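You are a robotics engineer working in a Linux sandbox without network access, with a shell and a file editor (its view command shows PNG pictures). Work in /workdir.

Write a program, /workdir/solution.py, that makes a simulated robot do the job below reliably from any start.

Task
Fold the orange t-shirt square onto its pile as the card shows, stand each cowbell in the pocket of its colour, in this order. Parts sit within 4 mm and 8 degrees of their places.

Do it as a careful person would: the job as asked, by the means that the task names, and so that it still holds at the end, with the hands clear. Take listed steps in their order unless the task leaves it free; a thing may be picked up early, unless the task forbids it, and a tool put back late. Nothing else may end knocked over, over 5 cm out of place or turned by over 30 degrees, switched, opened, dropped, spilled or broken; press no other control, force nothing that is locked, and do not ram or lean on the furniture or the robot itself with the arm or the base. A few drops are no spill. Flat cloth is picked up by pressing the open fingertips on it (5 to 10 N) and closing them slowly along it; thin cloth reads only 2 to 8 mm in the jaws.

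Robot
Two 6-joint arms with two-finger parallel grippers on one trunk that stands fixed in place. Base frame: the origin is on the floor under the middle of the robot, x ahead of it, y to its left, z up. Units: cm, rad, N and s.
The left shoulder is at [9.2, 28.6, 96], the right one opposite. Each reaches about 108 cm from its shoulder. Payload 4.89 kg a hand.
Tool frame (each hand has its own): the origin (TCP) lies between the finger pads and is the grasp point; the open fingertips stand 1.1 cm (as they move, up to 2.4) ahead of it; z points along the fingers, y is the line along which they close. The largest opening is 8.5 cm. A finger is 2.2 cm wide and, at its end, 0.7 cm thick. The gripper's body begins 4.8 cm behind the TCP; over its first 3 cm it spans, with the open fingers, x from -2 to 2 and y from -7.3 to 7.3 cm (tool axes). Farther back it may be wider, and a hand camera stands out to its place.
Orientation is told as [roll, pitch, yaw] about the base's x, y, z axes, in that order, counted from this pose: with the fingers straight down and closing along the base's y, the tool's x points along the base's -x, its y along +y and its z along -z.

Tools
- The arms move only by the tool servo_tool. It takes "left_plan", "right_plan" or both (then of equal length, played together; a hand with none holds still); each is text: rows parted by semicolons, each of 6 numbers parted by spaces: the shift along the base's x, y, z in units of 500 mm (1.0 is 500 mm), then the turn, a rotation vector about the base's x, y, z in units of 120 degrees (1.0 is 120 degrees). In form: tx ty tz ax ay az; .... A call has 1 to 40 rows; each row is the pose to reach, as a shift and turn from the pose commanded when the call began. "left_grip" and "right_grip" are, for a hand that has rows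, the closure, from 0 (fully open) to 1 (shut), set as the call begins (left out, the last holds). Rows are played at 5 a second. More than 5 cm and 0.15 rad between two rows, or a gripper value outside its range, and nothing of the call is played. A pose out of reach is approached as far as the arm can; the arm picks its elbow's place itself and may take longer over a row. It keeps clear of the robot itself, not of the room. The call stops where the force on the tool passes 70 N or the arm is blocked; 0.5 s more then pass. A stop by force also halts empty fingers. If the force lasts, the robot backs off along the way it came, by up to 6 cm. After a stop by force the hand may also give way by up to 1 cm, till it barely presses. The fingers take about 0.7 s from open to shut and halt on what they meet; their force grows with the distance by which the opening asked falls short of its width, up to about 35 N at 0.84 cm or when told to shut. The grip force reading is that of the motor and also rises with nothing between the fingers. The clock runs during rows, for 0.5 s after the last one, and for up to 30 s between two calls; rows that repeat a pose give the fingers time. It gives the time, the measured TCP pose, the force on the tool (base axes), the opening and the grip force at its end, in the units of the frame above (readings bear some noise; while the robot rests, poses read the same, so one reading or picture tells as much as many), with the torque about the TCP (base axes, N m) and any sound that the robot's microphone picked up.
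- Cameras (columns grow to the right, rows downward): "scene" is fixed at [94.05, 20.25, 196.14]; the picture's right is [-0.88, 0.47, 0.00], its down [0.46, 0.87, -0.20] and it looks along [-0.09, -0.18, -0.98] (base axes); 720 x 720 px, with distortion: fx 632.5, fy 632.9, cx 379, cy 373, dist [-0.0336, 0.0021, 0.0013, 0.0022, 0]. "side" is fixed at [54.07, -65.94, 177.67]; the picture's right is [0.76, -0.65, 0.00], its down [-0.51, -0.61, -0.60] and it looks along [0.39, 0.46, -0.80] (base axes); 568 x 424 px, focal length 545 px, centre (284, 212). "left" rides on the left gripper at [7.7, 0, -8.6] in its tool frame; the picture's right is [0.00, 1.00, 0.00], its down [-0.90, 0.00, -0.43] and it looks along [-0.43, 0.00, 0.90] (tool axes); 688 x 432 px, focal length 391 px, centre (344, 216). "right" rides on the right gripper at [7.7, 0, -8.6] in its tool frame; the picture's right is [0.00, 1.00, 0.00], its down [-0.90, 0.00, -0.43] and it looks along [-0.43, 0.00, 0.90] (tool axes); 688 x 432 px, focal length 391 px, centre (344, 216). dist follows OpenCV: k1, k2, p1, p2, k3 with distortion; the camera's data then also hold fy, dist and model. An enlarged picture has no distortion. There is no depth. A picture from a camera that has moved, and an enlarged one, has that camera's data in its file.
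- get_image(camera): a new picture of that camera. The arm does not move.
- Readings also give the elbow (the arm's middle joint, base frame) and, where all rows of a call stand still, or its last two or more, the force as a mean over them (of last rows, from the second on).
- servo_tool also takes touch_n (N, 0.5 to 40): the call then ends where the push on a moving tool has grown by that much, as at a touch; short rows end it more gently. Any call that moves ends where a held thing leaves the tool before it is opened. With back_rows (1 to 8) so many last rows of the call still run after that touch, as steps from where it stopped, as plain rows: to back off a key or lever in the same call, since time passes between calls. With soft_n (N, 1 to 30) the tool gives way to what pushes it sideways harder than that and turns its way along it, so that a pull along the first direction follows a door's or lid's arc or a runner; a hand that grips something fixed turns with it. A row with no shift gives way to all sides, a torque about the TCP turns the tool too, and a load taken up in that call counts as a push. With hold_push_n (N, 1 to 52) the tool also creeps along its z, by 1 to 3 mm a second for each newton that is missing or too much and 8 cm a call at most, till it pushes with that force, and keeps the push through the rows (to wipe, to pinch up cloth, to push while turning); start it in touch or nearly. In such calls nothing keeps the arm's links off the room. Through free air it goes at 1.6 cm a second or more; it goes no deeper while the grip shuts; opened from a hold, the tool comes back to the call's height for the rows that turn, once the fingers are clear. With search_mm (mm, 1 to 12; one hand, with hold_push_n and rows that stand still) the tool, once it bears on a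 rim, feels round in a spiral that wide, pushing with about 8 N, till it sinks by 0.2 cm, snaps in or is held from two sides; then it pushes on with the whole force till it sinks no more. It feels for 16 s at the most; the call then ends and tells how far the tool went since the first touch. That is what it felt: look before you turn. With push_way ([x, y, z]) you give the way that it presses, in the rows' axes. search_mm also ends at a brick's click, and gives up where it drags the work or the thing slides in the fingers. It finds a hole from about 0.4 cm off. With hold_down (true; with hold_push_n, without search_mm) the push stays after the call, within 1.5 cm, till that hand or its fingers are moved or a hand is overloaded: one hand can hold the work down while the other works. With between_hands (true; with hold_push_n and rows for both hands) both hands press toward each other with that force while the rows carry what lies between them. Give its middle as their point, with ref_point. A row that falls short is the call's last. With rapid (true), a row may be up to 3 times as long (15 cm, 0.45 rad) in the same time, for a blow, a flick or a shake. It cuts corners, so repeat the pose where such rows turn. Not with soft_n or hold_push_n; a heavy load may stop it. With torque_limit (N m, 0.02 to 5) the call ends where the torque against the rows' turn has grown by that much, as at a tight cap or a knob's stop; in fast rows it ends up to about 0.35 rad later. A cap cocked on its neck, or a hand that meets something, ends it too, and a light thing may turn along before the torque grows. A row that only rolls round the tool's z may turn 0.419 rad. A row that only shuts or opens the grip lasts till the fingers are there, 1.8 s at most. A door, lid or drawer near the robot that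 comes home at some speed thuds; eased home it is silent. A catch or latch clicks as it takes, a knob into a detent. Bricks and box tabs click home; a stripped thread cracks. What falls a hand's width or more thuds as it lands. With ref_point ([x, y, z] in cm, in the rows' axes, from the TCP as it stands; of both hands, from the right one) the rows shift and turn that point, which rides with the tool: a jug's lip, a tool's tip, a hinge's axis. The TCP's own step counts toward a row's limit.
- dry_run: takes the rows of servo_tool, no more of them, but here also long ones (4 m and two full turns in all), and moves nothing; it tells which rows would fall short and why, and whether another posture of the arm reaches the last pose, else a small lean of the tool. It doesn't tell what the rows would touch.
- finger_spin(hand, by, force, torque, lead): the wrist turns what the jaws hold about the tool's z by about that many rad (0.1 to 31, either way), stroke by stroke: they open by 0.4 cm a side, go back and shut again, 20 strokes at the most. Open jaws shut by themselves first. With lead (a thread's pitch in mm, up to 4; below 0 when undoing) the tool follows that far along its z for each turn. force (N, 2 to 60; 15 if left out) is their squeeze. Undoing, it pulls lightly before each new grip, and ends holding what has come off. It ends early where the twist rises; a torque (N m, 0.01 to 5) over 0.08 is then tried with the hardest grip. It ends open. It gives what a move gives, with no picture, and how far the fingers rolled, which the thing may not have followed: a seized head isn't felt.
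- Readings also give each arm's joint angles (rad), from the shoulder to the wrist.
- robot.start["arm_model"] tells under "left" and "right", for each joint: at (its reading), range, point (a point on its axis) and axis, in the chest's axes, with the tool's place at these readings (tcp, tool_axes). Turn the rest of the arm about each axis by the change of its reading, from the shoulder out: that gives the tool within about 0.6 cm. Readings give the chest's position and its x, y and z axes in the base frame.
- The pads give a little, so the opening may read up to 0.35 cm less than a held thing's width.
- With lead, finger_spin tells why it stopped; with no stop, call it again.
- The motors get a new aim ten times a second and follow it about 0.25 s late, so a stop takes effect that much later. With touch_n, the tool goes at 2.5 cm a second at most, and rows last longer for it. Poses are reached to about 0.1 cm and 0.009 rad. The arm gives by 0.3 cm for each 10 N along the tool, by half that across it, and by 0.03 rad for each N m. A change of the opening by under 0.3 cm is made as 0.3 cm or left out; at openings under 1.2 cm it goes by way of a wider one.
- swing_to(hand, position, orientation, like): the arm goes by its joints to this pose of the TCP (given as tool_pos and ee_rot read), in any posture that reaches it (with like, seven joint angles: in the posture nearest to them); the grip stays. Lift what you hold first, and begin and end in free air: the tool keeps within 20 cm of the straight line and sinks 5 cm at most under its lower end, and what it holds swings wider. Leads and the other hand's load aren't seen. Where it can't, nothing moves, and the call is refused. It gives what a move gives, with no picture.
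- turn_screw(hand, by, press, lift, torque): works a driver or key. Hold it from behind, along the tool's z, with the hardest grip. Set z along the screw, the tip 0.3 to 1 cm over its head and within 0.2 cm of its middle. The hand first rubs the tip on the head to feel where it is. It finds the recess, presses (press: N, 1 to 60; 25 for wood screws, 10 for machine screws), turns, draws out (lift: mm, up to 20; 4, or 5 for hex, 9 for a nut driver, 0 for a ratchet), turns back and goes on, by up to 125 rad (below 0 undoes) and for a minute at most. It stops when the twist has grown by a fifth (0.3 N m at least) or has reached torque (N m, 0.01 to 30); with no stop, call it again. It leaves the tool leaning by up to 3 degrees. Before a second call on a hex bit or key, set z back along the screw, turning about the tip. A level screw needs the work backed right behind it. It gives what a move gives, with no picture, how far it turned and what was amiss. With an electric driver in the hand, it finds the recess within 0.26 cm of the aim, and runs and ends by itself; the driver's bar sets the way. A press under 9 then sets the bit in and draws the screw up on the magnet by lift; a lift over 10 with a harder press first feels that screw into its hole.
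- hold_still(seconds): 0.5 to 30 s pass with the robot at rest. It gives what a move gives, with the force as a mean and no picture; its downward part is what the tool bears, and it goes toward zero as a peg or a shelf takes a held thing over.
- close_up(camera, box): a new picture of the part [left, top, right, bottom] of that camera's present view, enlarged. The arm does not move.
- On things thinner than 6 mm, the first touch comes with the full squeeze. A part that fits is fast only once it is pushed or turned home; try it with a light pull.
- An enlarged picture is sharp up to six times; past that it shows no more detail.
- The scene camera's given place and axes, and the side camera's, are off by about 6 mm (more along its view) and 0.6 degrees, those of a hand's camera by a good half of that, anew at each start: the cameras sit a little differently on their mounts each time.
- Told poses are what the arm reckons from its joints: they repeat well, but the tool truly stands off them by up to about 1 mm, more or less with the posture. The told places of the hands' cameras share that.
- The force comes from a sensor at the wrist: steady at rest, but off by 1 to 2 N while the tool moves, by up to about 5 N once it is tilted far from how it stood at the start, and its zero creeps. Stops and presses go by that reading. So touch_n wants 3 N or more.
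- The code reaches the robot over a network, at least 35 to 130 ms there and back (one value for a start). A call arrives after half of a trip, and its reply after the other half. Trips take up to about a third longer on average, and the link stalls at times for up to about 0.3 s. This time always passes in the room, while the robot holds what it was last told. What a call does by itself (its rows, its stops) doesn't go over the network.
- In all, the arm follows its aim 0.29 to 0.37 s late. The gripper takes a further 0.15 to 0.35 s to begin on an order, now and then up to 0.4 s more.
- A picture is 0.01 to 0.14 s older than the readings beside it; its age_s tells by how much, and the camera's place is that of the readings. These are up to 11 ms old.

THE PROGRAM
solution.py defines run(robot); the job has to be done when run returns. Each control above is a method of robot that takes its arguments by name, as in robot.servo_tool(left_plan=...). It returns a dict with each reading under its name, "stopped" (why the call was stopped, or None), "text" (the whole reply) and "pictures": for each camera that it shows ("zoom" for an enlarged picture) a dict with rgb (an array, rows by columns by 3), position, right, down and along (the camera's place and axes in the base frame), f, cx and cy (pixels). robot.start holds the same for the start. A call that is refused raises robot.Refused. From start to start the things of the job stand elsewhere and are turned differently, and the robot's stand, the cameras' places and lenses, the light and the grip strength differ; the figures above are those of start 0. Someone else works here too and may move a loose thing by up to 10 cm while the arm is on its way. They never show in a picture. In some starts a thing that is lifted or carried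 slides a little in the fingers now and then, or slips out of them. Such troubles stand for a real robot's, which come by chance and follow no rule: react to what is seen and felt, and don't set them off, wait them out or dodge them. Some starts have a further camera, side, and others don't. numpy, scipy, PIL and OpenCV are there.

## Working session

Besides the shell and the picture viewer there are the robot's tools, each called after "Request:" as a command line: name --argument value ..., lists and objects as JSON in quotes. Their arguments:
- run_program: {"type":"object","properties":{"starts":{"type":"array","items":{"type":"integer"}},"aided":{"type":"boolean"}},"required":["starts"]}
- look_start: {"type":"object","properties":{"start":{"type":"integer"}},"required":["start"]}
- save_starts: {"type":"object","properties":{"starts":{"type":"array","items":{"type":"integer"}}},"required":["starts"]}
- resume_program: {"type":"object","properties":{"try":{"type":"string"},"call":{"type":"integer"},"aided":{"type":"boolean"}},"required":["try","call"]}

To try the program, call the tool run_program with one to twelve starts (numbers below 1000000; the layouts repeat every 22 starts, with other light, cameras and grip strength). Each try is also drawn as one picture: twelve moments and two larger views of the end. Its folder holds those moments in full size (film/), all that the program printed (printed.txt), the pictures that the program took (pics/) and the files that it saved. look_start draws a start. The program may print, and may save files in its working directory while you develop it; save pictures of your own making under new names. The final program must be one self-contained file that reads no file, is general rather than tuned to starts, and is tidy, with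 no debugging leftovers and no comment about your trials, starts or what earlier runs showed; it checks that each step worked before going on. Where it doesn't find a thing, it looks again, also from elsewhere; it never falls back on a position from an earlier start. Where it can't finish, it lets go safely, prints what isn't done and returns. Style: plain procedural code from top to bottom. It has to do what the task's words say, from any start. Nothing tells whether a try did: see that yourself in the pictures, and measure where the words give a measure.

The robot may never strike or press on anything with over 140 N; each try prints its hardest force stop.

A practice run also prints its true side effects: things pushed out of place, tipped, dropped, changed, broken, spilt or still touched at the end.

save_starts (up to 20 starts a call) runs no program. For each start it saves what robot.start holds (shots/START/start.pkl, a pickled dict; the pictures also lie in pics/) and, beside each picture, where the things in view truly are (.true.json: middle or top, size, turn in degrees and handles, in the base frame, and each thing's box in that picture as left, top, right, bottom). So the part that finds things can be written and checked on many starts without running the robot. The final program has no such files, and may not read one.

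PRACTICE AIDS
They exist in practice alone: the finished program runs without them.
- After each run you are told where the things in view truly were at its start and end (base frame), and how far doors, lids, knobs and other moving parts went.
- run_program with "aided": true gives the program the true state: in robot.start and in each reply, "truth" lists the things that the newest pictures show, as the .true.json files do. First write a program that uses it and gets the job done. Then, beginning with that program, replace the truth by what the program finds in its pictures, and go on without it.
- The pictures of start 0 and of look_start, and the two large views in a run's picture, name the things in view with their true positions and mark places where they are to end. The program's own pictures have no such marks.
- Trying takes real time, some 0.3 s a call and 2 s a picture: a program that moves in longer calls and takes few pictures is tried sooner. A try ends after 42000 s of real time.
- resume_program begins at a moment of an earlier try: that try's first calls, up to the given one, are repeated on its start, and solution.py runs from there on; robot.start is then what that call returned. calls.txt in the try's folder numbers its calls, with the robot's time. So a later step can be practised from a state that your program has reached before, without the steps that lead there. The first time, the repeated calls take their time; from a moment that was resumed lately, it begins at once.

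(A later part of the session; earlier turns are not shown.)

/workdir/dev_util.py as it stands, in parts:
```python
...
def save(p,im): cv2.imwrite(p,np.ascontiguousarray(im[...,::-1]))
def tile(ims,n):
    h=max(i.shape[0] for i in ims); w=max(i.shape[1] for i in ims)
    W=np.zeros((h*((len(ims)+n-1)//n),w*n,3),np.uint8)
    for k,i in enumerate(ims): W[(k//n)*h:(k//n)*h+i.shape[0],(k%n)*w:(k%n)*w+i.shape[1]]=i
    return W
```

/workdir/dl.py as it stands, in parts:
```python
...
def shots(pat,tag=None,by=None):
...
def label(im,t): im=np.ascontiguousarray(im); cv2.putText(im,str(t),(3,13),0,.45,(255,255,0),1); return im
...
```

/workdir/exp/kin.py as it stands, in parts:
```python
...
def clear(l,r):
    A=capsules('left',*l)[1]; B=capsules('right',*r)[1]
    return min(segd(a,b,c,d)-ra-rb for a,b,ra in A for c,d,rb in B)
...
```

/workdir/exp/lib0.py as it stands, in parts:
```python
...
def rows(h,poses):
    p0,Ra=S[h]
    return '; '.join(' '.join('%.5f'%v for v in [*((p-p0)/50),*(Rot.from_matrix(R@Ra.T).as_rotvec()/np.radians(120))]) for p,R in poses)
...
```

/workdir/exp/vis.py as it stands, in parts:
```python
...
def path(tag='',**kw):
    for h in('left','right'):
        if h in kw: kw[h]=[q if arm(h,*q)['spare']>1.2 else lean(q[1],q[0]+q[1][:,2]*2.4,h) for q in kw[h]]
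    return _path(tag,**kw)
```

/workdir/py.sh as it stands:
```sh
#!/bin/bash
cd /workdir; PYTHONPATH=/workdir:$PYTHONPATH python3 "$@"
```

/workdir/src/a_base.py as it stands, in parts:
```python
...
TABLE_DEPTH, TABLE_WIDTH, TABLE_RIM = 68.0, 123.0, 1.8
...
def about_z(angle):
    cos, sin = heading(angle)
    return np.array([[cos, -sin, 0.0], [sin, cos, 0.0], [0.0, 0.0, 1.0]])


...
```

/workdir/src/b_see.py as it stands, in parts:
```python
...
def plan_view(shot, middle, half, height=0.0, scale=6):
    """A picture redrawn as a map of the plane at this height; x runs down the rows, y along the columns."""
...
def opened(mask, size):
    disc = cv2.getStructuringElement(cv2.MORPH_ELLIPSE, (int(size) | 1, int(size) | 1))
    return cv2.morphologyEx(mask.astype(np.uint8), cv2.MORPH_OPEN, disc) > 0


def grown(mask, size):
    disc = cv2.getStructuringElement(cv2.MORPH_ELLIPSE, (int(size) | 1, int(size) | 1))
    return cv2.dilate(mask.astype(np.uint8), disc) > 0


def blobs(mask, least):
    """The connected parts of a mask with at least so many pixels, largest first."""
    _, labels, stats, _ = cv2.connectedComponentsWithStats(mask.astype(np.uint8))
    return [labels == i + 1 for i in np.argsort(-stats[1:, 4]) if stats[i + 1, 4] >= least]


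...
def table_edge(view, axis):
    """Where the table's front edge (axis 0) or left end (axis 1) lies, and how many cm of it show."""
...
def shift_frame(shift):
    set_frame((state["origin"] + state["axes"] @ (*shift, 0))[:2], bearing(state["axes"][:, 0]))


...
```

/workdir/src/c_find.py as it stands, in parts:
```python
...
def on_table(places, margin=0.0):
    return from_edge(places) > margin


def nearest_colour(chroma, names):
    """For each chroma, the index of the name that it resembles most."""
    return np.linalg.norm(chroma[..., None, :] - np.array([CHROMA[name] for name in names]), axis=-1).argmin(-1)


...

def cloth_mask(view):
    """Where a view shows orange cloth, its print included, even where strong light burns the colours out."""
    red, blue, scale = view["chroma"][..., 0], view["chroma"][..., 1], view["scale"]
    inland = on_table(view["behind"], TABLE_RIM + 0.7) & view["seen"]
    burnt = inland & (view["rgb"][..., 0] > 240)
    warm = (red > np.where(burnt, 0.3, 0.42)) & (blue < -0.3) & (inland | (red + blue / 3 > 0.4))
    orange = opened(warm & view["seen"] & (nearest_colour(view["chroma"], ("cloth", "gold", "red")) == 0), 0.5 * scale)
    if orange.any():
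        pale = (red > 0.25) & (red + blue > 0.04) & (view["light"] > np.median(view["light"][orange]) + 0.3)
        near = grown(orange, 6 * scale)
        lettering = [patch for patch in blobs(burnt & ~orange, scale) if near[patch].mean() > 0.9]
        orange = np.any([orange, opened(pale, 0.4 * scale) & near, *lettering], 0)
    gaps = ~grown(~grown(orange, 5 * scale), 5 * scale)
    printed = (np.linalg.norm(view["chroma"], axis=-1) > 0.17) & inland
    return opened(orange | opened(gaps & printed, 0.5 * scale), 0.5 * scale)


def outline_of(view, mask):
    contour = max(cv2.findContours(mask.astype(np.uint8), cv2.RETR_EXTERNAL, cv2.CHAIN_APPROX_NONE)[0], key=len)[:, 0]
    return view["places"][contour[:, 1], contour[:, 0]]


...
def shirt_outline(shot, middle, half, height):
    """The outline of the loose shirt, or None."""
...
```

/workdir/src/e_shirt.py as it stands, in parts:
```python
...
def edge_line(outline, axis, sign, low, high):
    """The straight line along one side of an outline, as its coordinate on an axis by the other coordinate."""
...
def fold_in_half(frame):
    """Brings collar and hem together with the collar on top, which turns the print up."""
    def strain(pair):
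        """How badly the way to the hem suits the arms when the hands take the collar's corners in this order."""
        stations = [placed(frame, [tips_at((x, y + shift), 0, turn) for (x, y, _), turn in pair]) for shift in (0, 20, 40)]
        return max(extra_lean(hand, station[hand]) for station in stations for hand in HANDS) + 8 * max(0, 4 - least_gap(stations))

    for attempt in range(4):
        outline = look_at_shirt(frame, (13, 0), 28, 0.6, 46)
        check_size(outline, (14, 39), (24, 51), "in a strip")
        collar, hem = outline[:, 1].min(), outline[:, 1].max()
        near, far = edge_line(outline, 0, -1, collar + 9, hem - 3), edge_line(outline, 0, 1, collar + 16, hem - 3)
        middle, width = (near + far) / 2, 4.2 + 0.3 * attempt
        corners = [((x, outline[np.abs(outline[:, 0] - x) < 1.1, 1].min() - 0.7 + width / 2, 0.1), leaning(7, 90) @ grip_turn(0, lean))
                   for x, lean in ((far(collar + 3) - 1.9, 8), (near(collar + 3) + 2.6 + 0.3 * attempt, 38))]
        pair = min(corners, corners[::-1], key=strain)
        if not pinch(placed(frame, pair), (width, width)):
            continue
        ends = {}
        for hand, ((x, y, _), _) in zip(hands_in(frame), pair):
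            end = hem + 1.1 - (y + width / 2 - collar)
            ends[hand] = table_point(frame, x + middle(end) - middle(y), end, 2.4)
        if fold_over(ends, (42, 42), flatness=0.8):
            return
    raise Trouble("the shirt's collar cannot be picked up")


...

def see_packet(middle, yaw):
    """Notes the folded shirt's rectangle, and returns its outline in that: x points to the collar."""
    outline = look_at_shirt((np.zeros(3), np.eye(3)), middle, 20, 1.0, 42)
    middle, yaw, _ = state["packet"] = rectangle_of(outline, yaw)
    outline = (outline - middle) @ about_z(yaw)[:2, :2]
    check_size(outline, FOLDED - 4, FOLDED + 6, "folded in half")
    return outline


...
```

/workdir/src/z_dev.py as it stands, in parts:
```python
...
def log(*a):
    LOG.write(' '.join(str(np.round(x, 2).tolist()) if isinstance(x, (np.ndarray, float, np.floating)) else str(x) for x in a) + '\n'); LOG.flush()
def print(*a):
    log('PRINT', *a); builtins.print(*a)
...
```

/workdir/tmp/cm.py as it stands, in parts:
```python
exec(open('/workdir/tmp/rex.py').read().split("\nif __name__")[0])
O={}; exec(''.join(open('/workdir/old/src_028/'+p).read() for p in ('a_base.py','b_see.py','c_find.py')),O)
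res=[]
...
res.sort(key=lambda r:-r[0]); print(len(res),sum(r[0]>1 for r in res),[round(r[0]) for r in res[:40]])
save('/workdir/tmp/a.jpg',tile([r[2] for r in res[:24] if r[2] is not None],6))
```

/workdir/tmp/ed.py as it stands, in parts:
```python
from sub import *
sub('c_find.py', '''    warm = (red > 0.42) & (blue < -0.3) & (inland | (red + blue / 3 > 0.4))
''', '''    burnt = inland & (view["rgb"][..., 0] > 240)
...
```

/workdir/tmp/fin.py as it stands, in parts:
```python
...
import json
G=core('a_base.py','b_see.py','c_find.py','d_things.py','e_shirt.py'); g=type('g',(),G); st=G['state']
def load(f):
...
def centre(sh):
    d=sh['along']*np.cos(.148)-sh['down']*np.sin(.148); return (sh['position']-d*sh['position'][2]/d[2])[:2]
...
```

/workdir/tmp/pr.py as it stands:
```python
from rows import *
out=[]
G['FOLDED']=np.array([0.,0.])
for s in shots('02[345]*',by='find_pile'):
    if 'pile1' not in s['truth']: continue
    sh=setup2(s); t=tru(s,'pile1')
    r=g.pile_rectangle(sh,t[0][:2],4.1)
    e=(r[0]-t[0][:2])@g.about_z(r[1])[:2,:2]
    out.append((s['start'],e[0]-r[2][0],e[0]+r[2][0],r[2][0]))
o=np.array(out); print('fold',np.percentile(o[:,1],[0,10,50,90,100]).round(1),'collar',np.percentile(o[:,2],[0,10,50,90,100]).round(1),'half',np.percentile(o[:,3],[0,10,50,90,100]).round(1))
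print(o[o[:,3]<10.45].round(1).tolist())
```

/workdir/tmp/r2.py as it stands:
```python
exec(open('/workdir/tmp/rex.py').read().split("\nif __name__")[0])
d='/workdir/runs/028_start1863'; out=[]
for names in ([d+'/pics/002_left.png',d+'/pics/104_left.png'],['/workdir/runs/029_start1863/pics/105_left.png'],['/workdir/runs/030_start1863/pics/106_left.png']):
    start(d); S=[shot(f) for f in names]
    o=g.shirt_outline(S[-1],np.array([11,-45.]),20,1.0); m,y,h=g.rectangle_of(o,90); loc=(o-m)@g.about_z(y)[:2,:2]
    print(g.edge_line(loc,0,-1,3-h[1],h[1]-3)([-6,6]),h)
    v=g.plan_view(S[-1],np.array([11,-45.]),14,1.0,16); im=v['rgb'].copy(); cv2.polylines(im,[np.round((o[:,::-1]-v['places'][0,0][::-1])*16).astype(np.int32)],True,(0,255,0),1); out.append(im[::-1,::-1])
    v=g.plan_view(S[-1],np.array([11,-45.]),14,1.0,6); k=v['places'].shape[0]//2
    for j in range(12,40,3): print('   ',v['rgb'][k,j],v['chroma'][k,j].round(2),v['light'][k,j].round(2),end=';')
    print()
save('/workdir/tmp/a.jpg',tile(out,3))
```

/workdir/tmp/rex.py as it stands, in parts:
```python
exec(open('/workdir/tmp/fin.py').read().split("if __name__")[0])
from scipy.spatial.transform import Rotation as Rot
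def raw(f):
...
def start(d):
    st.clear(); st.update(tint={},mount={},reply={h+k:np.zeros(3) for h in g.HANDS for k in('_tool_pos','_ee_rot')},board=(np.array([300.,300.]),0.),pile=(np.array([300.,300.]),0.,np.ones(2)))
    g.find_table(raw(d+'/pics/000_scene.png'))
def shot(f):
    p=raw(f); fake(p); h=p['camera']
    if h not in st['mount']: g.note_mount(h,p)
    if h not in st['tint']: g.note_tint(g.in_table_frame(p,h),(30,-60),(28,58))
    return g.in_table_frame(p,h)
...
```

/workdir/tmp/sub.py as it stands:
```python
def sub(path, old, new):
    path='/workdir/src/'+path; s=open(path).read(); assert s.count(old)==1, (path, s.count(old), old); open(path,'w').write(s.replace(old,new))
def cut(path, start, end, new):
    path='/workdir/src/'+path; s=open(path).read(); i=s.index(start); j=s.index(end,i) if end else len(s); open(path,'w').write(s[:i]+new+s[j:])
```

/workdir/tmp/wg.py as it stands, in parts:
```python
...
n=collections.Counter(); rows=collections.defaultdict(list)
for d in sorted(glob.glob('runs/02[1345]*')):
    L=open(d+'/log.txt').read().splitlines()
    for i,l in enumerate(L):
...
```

View /workdir/tmp/a.jpg

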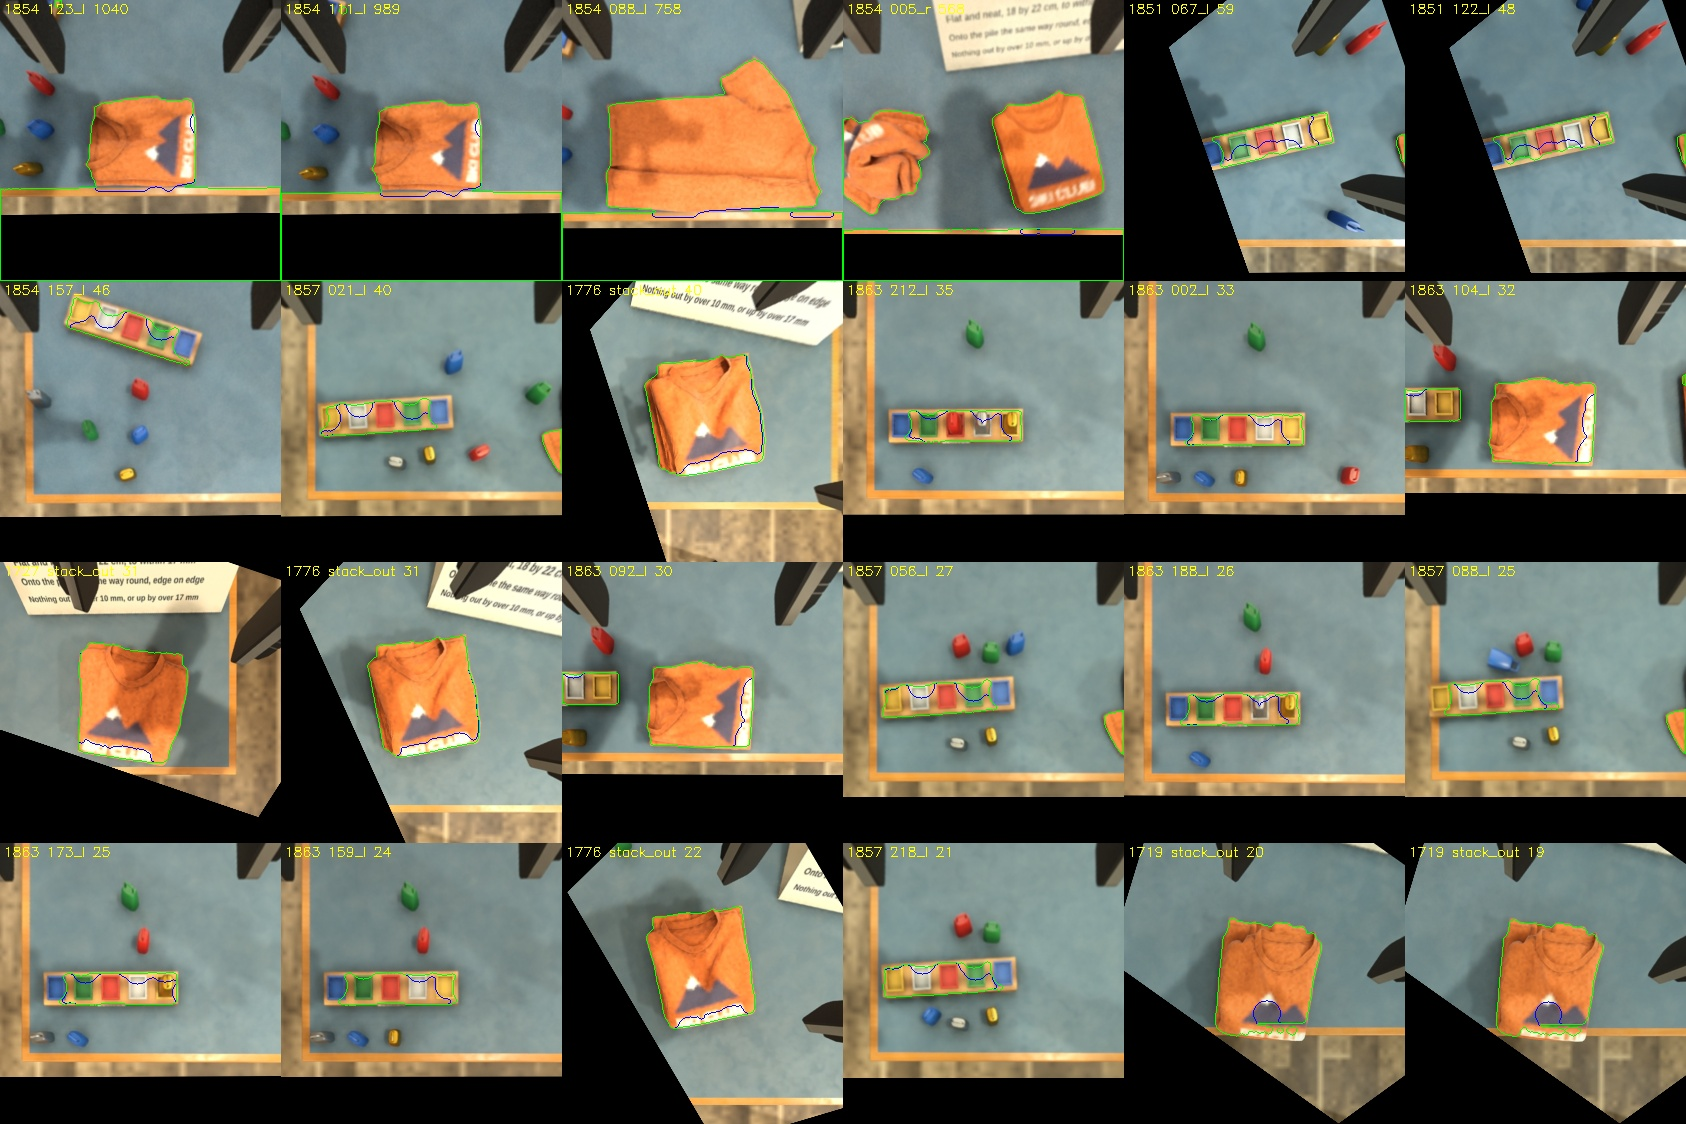

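```bash
cd /workdir && cat > tmp/cm2.py <<'EOF'
exec(open('/workdir/tmp/rex.py').read().split("\nif __name__")[0])
import re
O={}; exec(''.join(open('/workdir/old/src_028/'+p).read() for p in ('a_base.py','b_see.py','c_find.py')),O)
new=G['cloth_mask']; out=[]; rows=[]
last={}
for s in shots('02[1345]*'):
    if 'see_packet' in s['by'] and s.get('outline') is not None: last[s['dir']]=s
for d,s in last.items():
    st.clear(); st.update(origin=s['origin'],axes=s['axes'],reply=s['reply'],tint=dict(s['tint']),mount=dict(s['mount']),board=(np.array([300.,300.]),0.),pile=(np.array([300.,300.]),0.,np.ones(2)))
    L=open(d+'/log.txt').read(); pk=re.findall(r'PACKET (\[.*?\]) (\S+)',L)[-1]; mid,yaw=np.array(eval(pk[0])),float(pk[1]); ov=re.search(r'OVERHANG \[(\S+),',L)
    v=g.plan_view(s['shot'],mid,14,1.0,7); im=v['rgb'].copy(); r=[]
    for f,c in ((O['cloth_mask'],(0,0,255)),(new,(0,255,0))):
        G['cloth_mask']=f; o=g.shirt_outline(s['shot'],mid,14,1.0); loc=(o-mid)@g.about_z(yaw)[:2,:2]; r.append(g.edge_line(loc,0,-1,-6,6)([-6,6]))
        cv2.polylines(im,[np.round((o[:,::-1]-v['places'][0,0][::-1])*7).astype(np.int32)],True,c,1)
    rows.append('%d %s ov%s'%(s['start'],np.round(r[0]-r[1],1).tolist(),ov and ov[1]))
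    out.append(label(im[::-1,::-1],'%d ov%s'%(s['start'],ov and ov[1])))
print(' | '.join(r for r in rows if '[0.0, 0.0]' not in r.replace('-0.0','0.0')))
save('/workdir/tmp/a.jpg',tile(out,8))
EOF
./py.sh tmp/cm2.py
```

```text
1839 [0.2, -0.1] ov0.66
```

View /workdir/tmp/a.jpg

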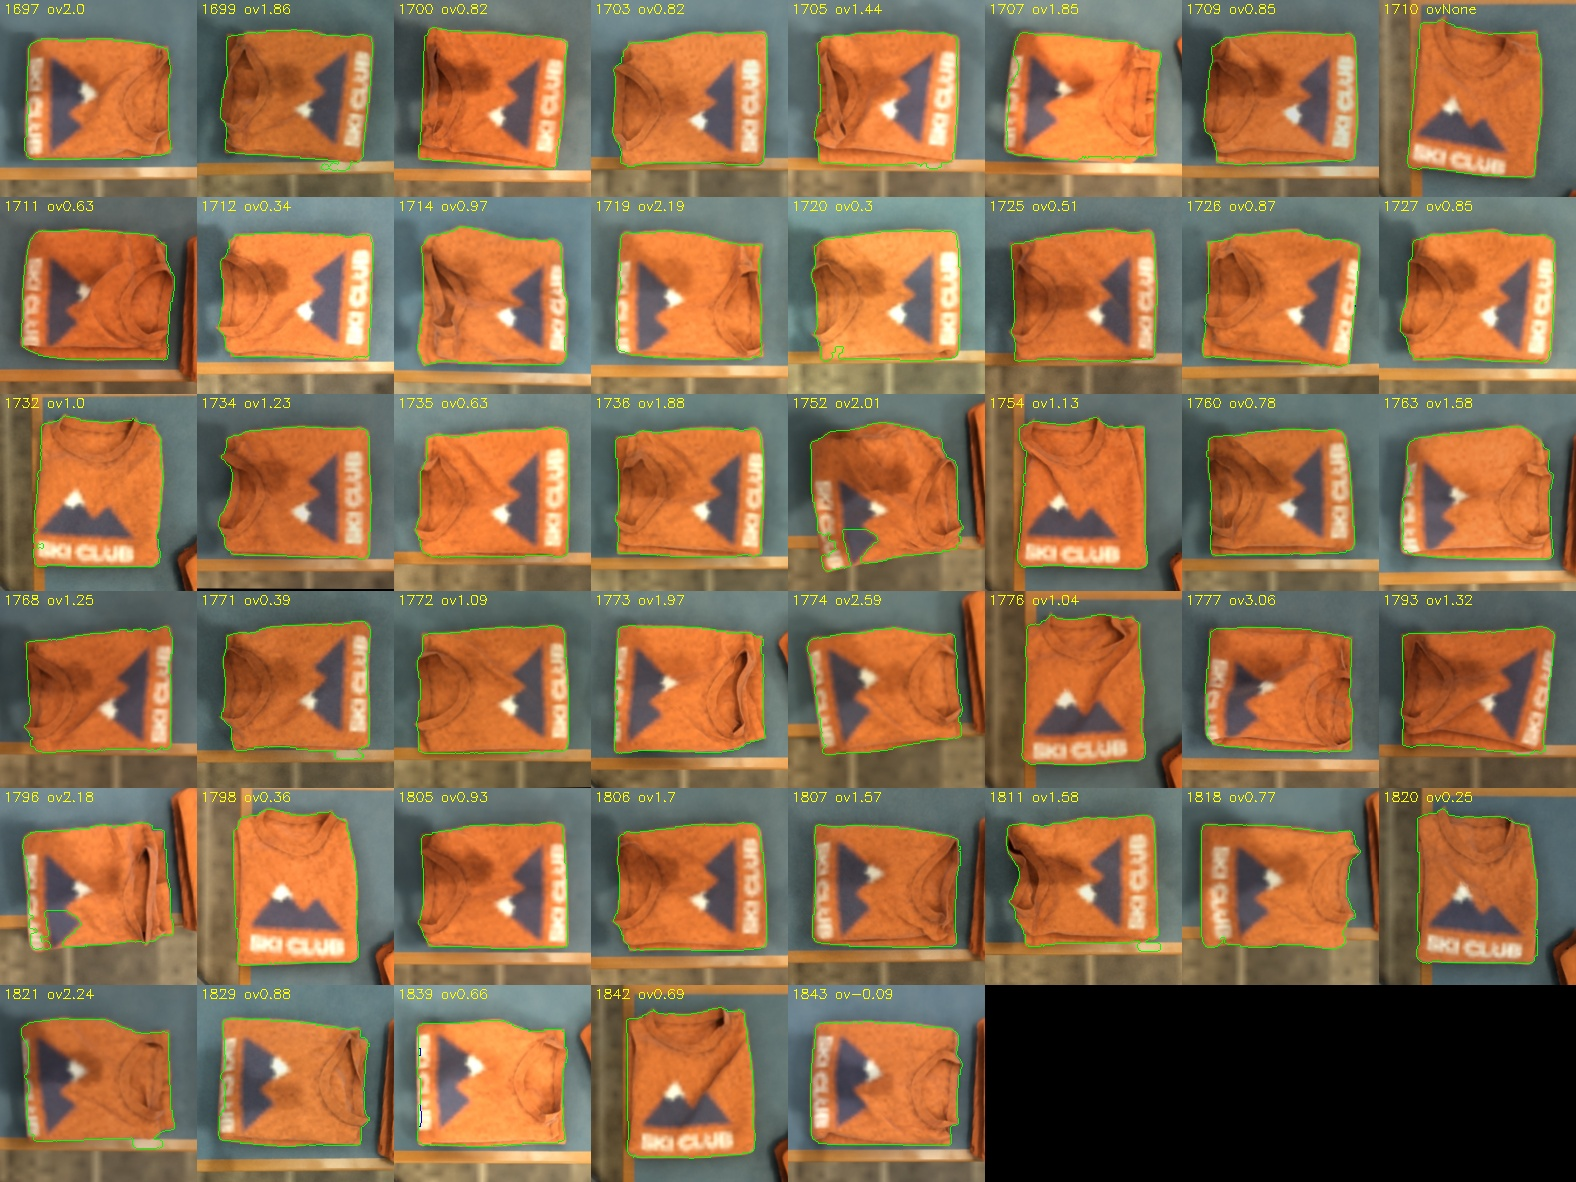

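```bash
cd /workdir && cat > tmp/ed.py <<'EOF'
from sub import *
cut('c_find.py', 'def cloth_mask(view):', 'def outline_of', '''def hulls(mask, least):
    """A mask's bigger parts, with their bays filled."""
    filled = np.zeros(mask.shape, np.uint8)
    for part in blobs(mask, least):
        cv2.fillConvexPoly(filled, cv2.convexHull(cv2.findNonZero(part.astype(np.uint8))), 1)
    return filled > 0


def cloth_mask(view):
    """Where a view shows orange cloth, its print included, even where strong light burns the colours out.

    The table's wooden rim is nearly as orange, and its glare as pale as the print, so the tests are stricter there.
    """
    red, blue, scale = view["chroma"][..., 0], view["chroma"][..., 1], view["scale"]
    inland = on_table(view["behind"], TABLE_RIM + 0.7) & view["seen"]
    burnt = inland & (view["rgb"][..., 0] > 240)
    warm = (red > np.where(burnt, 0.3, 0.42)) & (blue < -0.3) & (inland | (red + blue / 3 > 0.4))
    orange = opened(warm & view["seen"] & (nearest_colour(view["chroma"], ("cloth", "gold", "red")) == 0), 0.5 * scale)
    if orange.any():
        pale = (red > 0.25) & (red + blue > 0.04) & (view["light"] > np.median(view["light"][orange]) + 0.3)
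        near = grown(orange, 6 * scale) & (inland | hulls(orange, 50 * scale ** 2))
        lettering = [patch for patch in blobs(burnt & ~orange, scale) if near[patch].mean() > 0.9]
        orange = np.any([orange, opened(pale, 0.4 * scale) & near, *lettering], 0)
    gaps = ~grown(~grown(orange, 5 * scale), 5 * scale)
    printed = (np.linalg.norm(view["chroma"], axis=-1) > 0.17) & inland
    return opened(orange | opened(gaps & printed, 0.5 * scale), 0.5 * scale)


''')
sub('e_shirt.py', 'end = hem + 1.1 - (y + width / 2 - collar)', 'end = hem + 1.6 - 0.3 * np.linalg.det(frame[1]) - (y + width / 2 - collar)')
EOF
PYTHONPATH=tmp python3 tmp/ed.py; ./py.sh tmp/r2.py | grep -v '^   '; ./py.sh tmp/pr.py; sed -i '/^for d in sorted(glob.glob(.\/workdir\/runs\/028/,/test(shot(f)/d' tmp/cm.py; sed -i 's/res\[:24\]/res[:30]/' tmp/cm.py;  ./py.sh tmp/cm.py
```

```text
[-10.59751199 -10.61149167] [10.72804014  8.82301071]
[-10.60808186 -10.75570603] [10.79248074  8.88208143]
[-10.66679221 -10.70142095] [10.78308332  8.87805389]
fold [-11.6 -11.5 -11.3 -11.   -8.6] collar [ 9.7  9.9 10.2 10.4 10.6] half [ 9.5 10.6 10.7 10.8 10.8]
[[1806.0, -8.6, 10.4, 9.5]]
600 100 [40, 31, 31, 22, 20, 20, 19, 18, 17, 16, 16, 15, 12, 11, 11, 9, 9, 9, 9, 8, 8, 8, 8, 7, 7, 7, 7, 7, 7, 7, 6, 6, 6, 6, 6, 6, 5, 5, 5, 5]
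```

View /workdir/tmp/a.jpg

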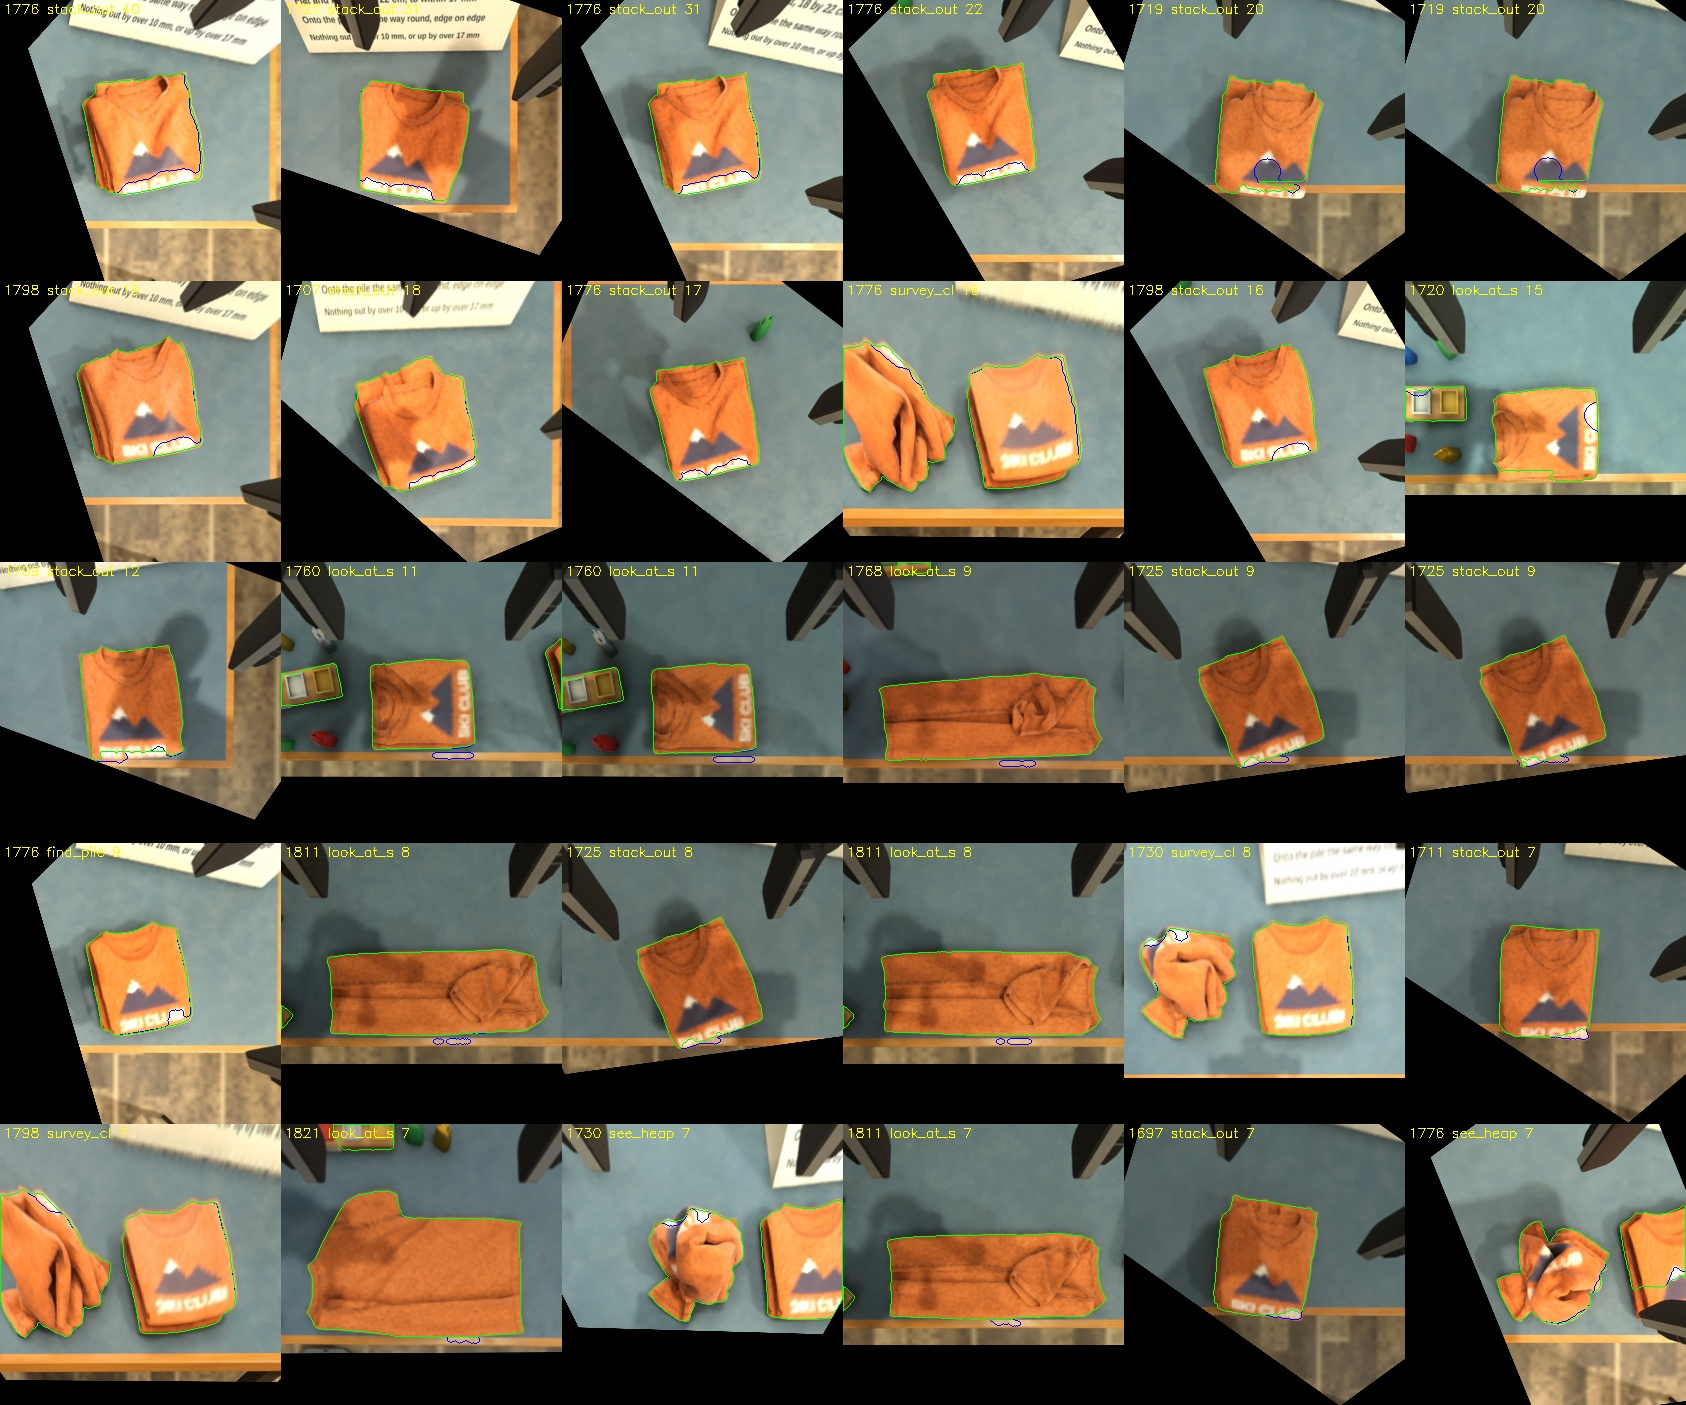

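```bash
cd /workdir && cat > tmp/r3.py <<'EOF'
exec(open('/workdir/tmp/rex.py').read().split("\nif __name__")[0])
O={}; exec(''.join(open('/workdir/old/src_028/'+p).read() for p in ('a_base.py','b_see.py','c_find.py')),O)
def refined(d):
    start(d); F=[f for f in sorted(glob.glob(d+'/pics/*.png'),key=lambda f:int(os.path.basename(f).split('_')[0])) if not os.path.basename(f).startswith('000')]
    s=shot(F[0]); edges=g.table_edge(g.plan_view(s,(0,-25),(7,22)),0),g.table_edge(g.plan_view(s,(22,0),(18,7)),1)
    g.shift_frame(np.array([o if l>12 else 0. for o,l in edges])); shot(next(f for f in F if 'right' in f)); return F
if __name__=='__main__':
    out=[]; new=G['cloth_mask']
    for a in sys.argv[1:]:
        d,ns=a.split(':'); d=glob.glob('/workdir/runs/'+d)[0]; refined(d)
        for n in ns.split(','):
            s=shot(glob.glob(d+'/pics/'+n+'_*.png')[0]); mid=centre(s); v=g.plan_view(s,mid,(15,26),0.6,13); im=v['rgb'].copy()
            for f,c in ((O['cloth_mask'],(0,0,255)),(new,(0,255,0))):
                G['cloth_mask']=f; o=g.shirt_outline(s,mid,28,0.6); cv2.polylines(im,[np.round((o[:,::-1]-v['places'][0,0][::-1])*13).astype(np.int32)],True,c,1)
            out.append(label(im[::-1,::-1],d[-4:]+' '+n))
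    save('/workdir/tmp/a.jpg',tile(out,2))
EOF
./py.sh tmp/r3.py '028*1858:117,132' '028*1854:098,111' 2>&1 | tail -3; ls runs/028_start1854/pics | grep png | sed -n 10,22p | tr '\n' ' '
```

```text
037_left.png 040_left.png 052_left.png 055_left.png 058_right.png 072_left.png 088_left.png 098_left.png 111_left.png 113_right.png 121_right.png 123_left.png 134_right.png 
```

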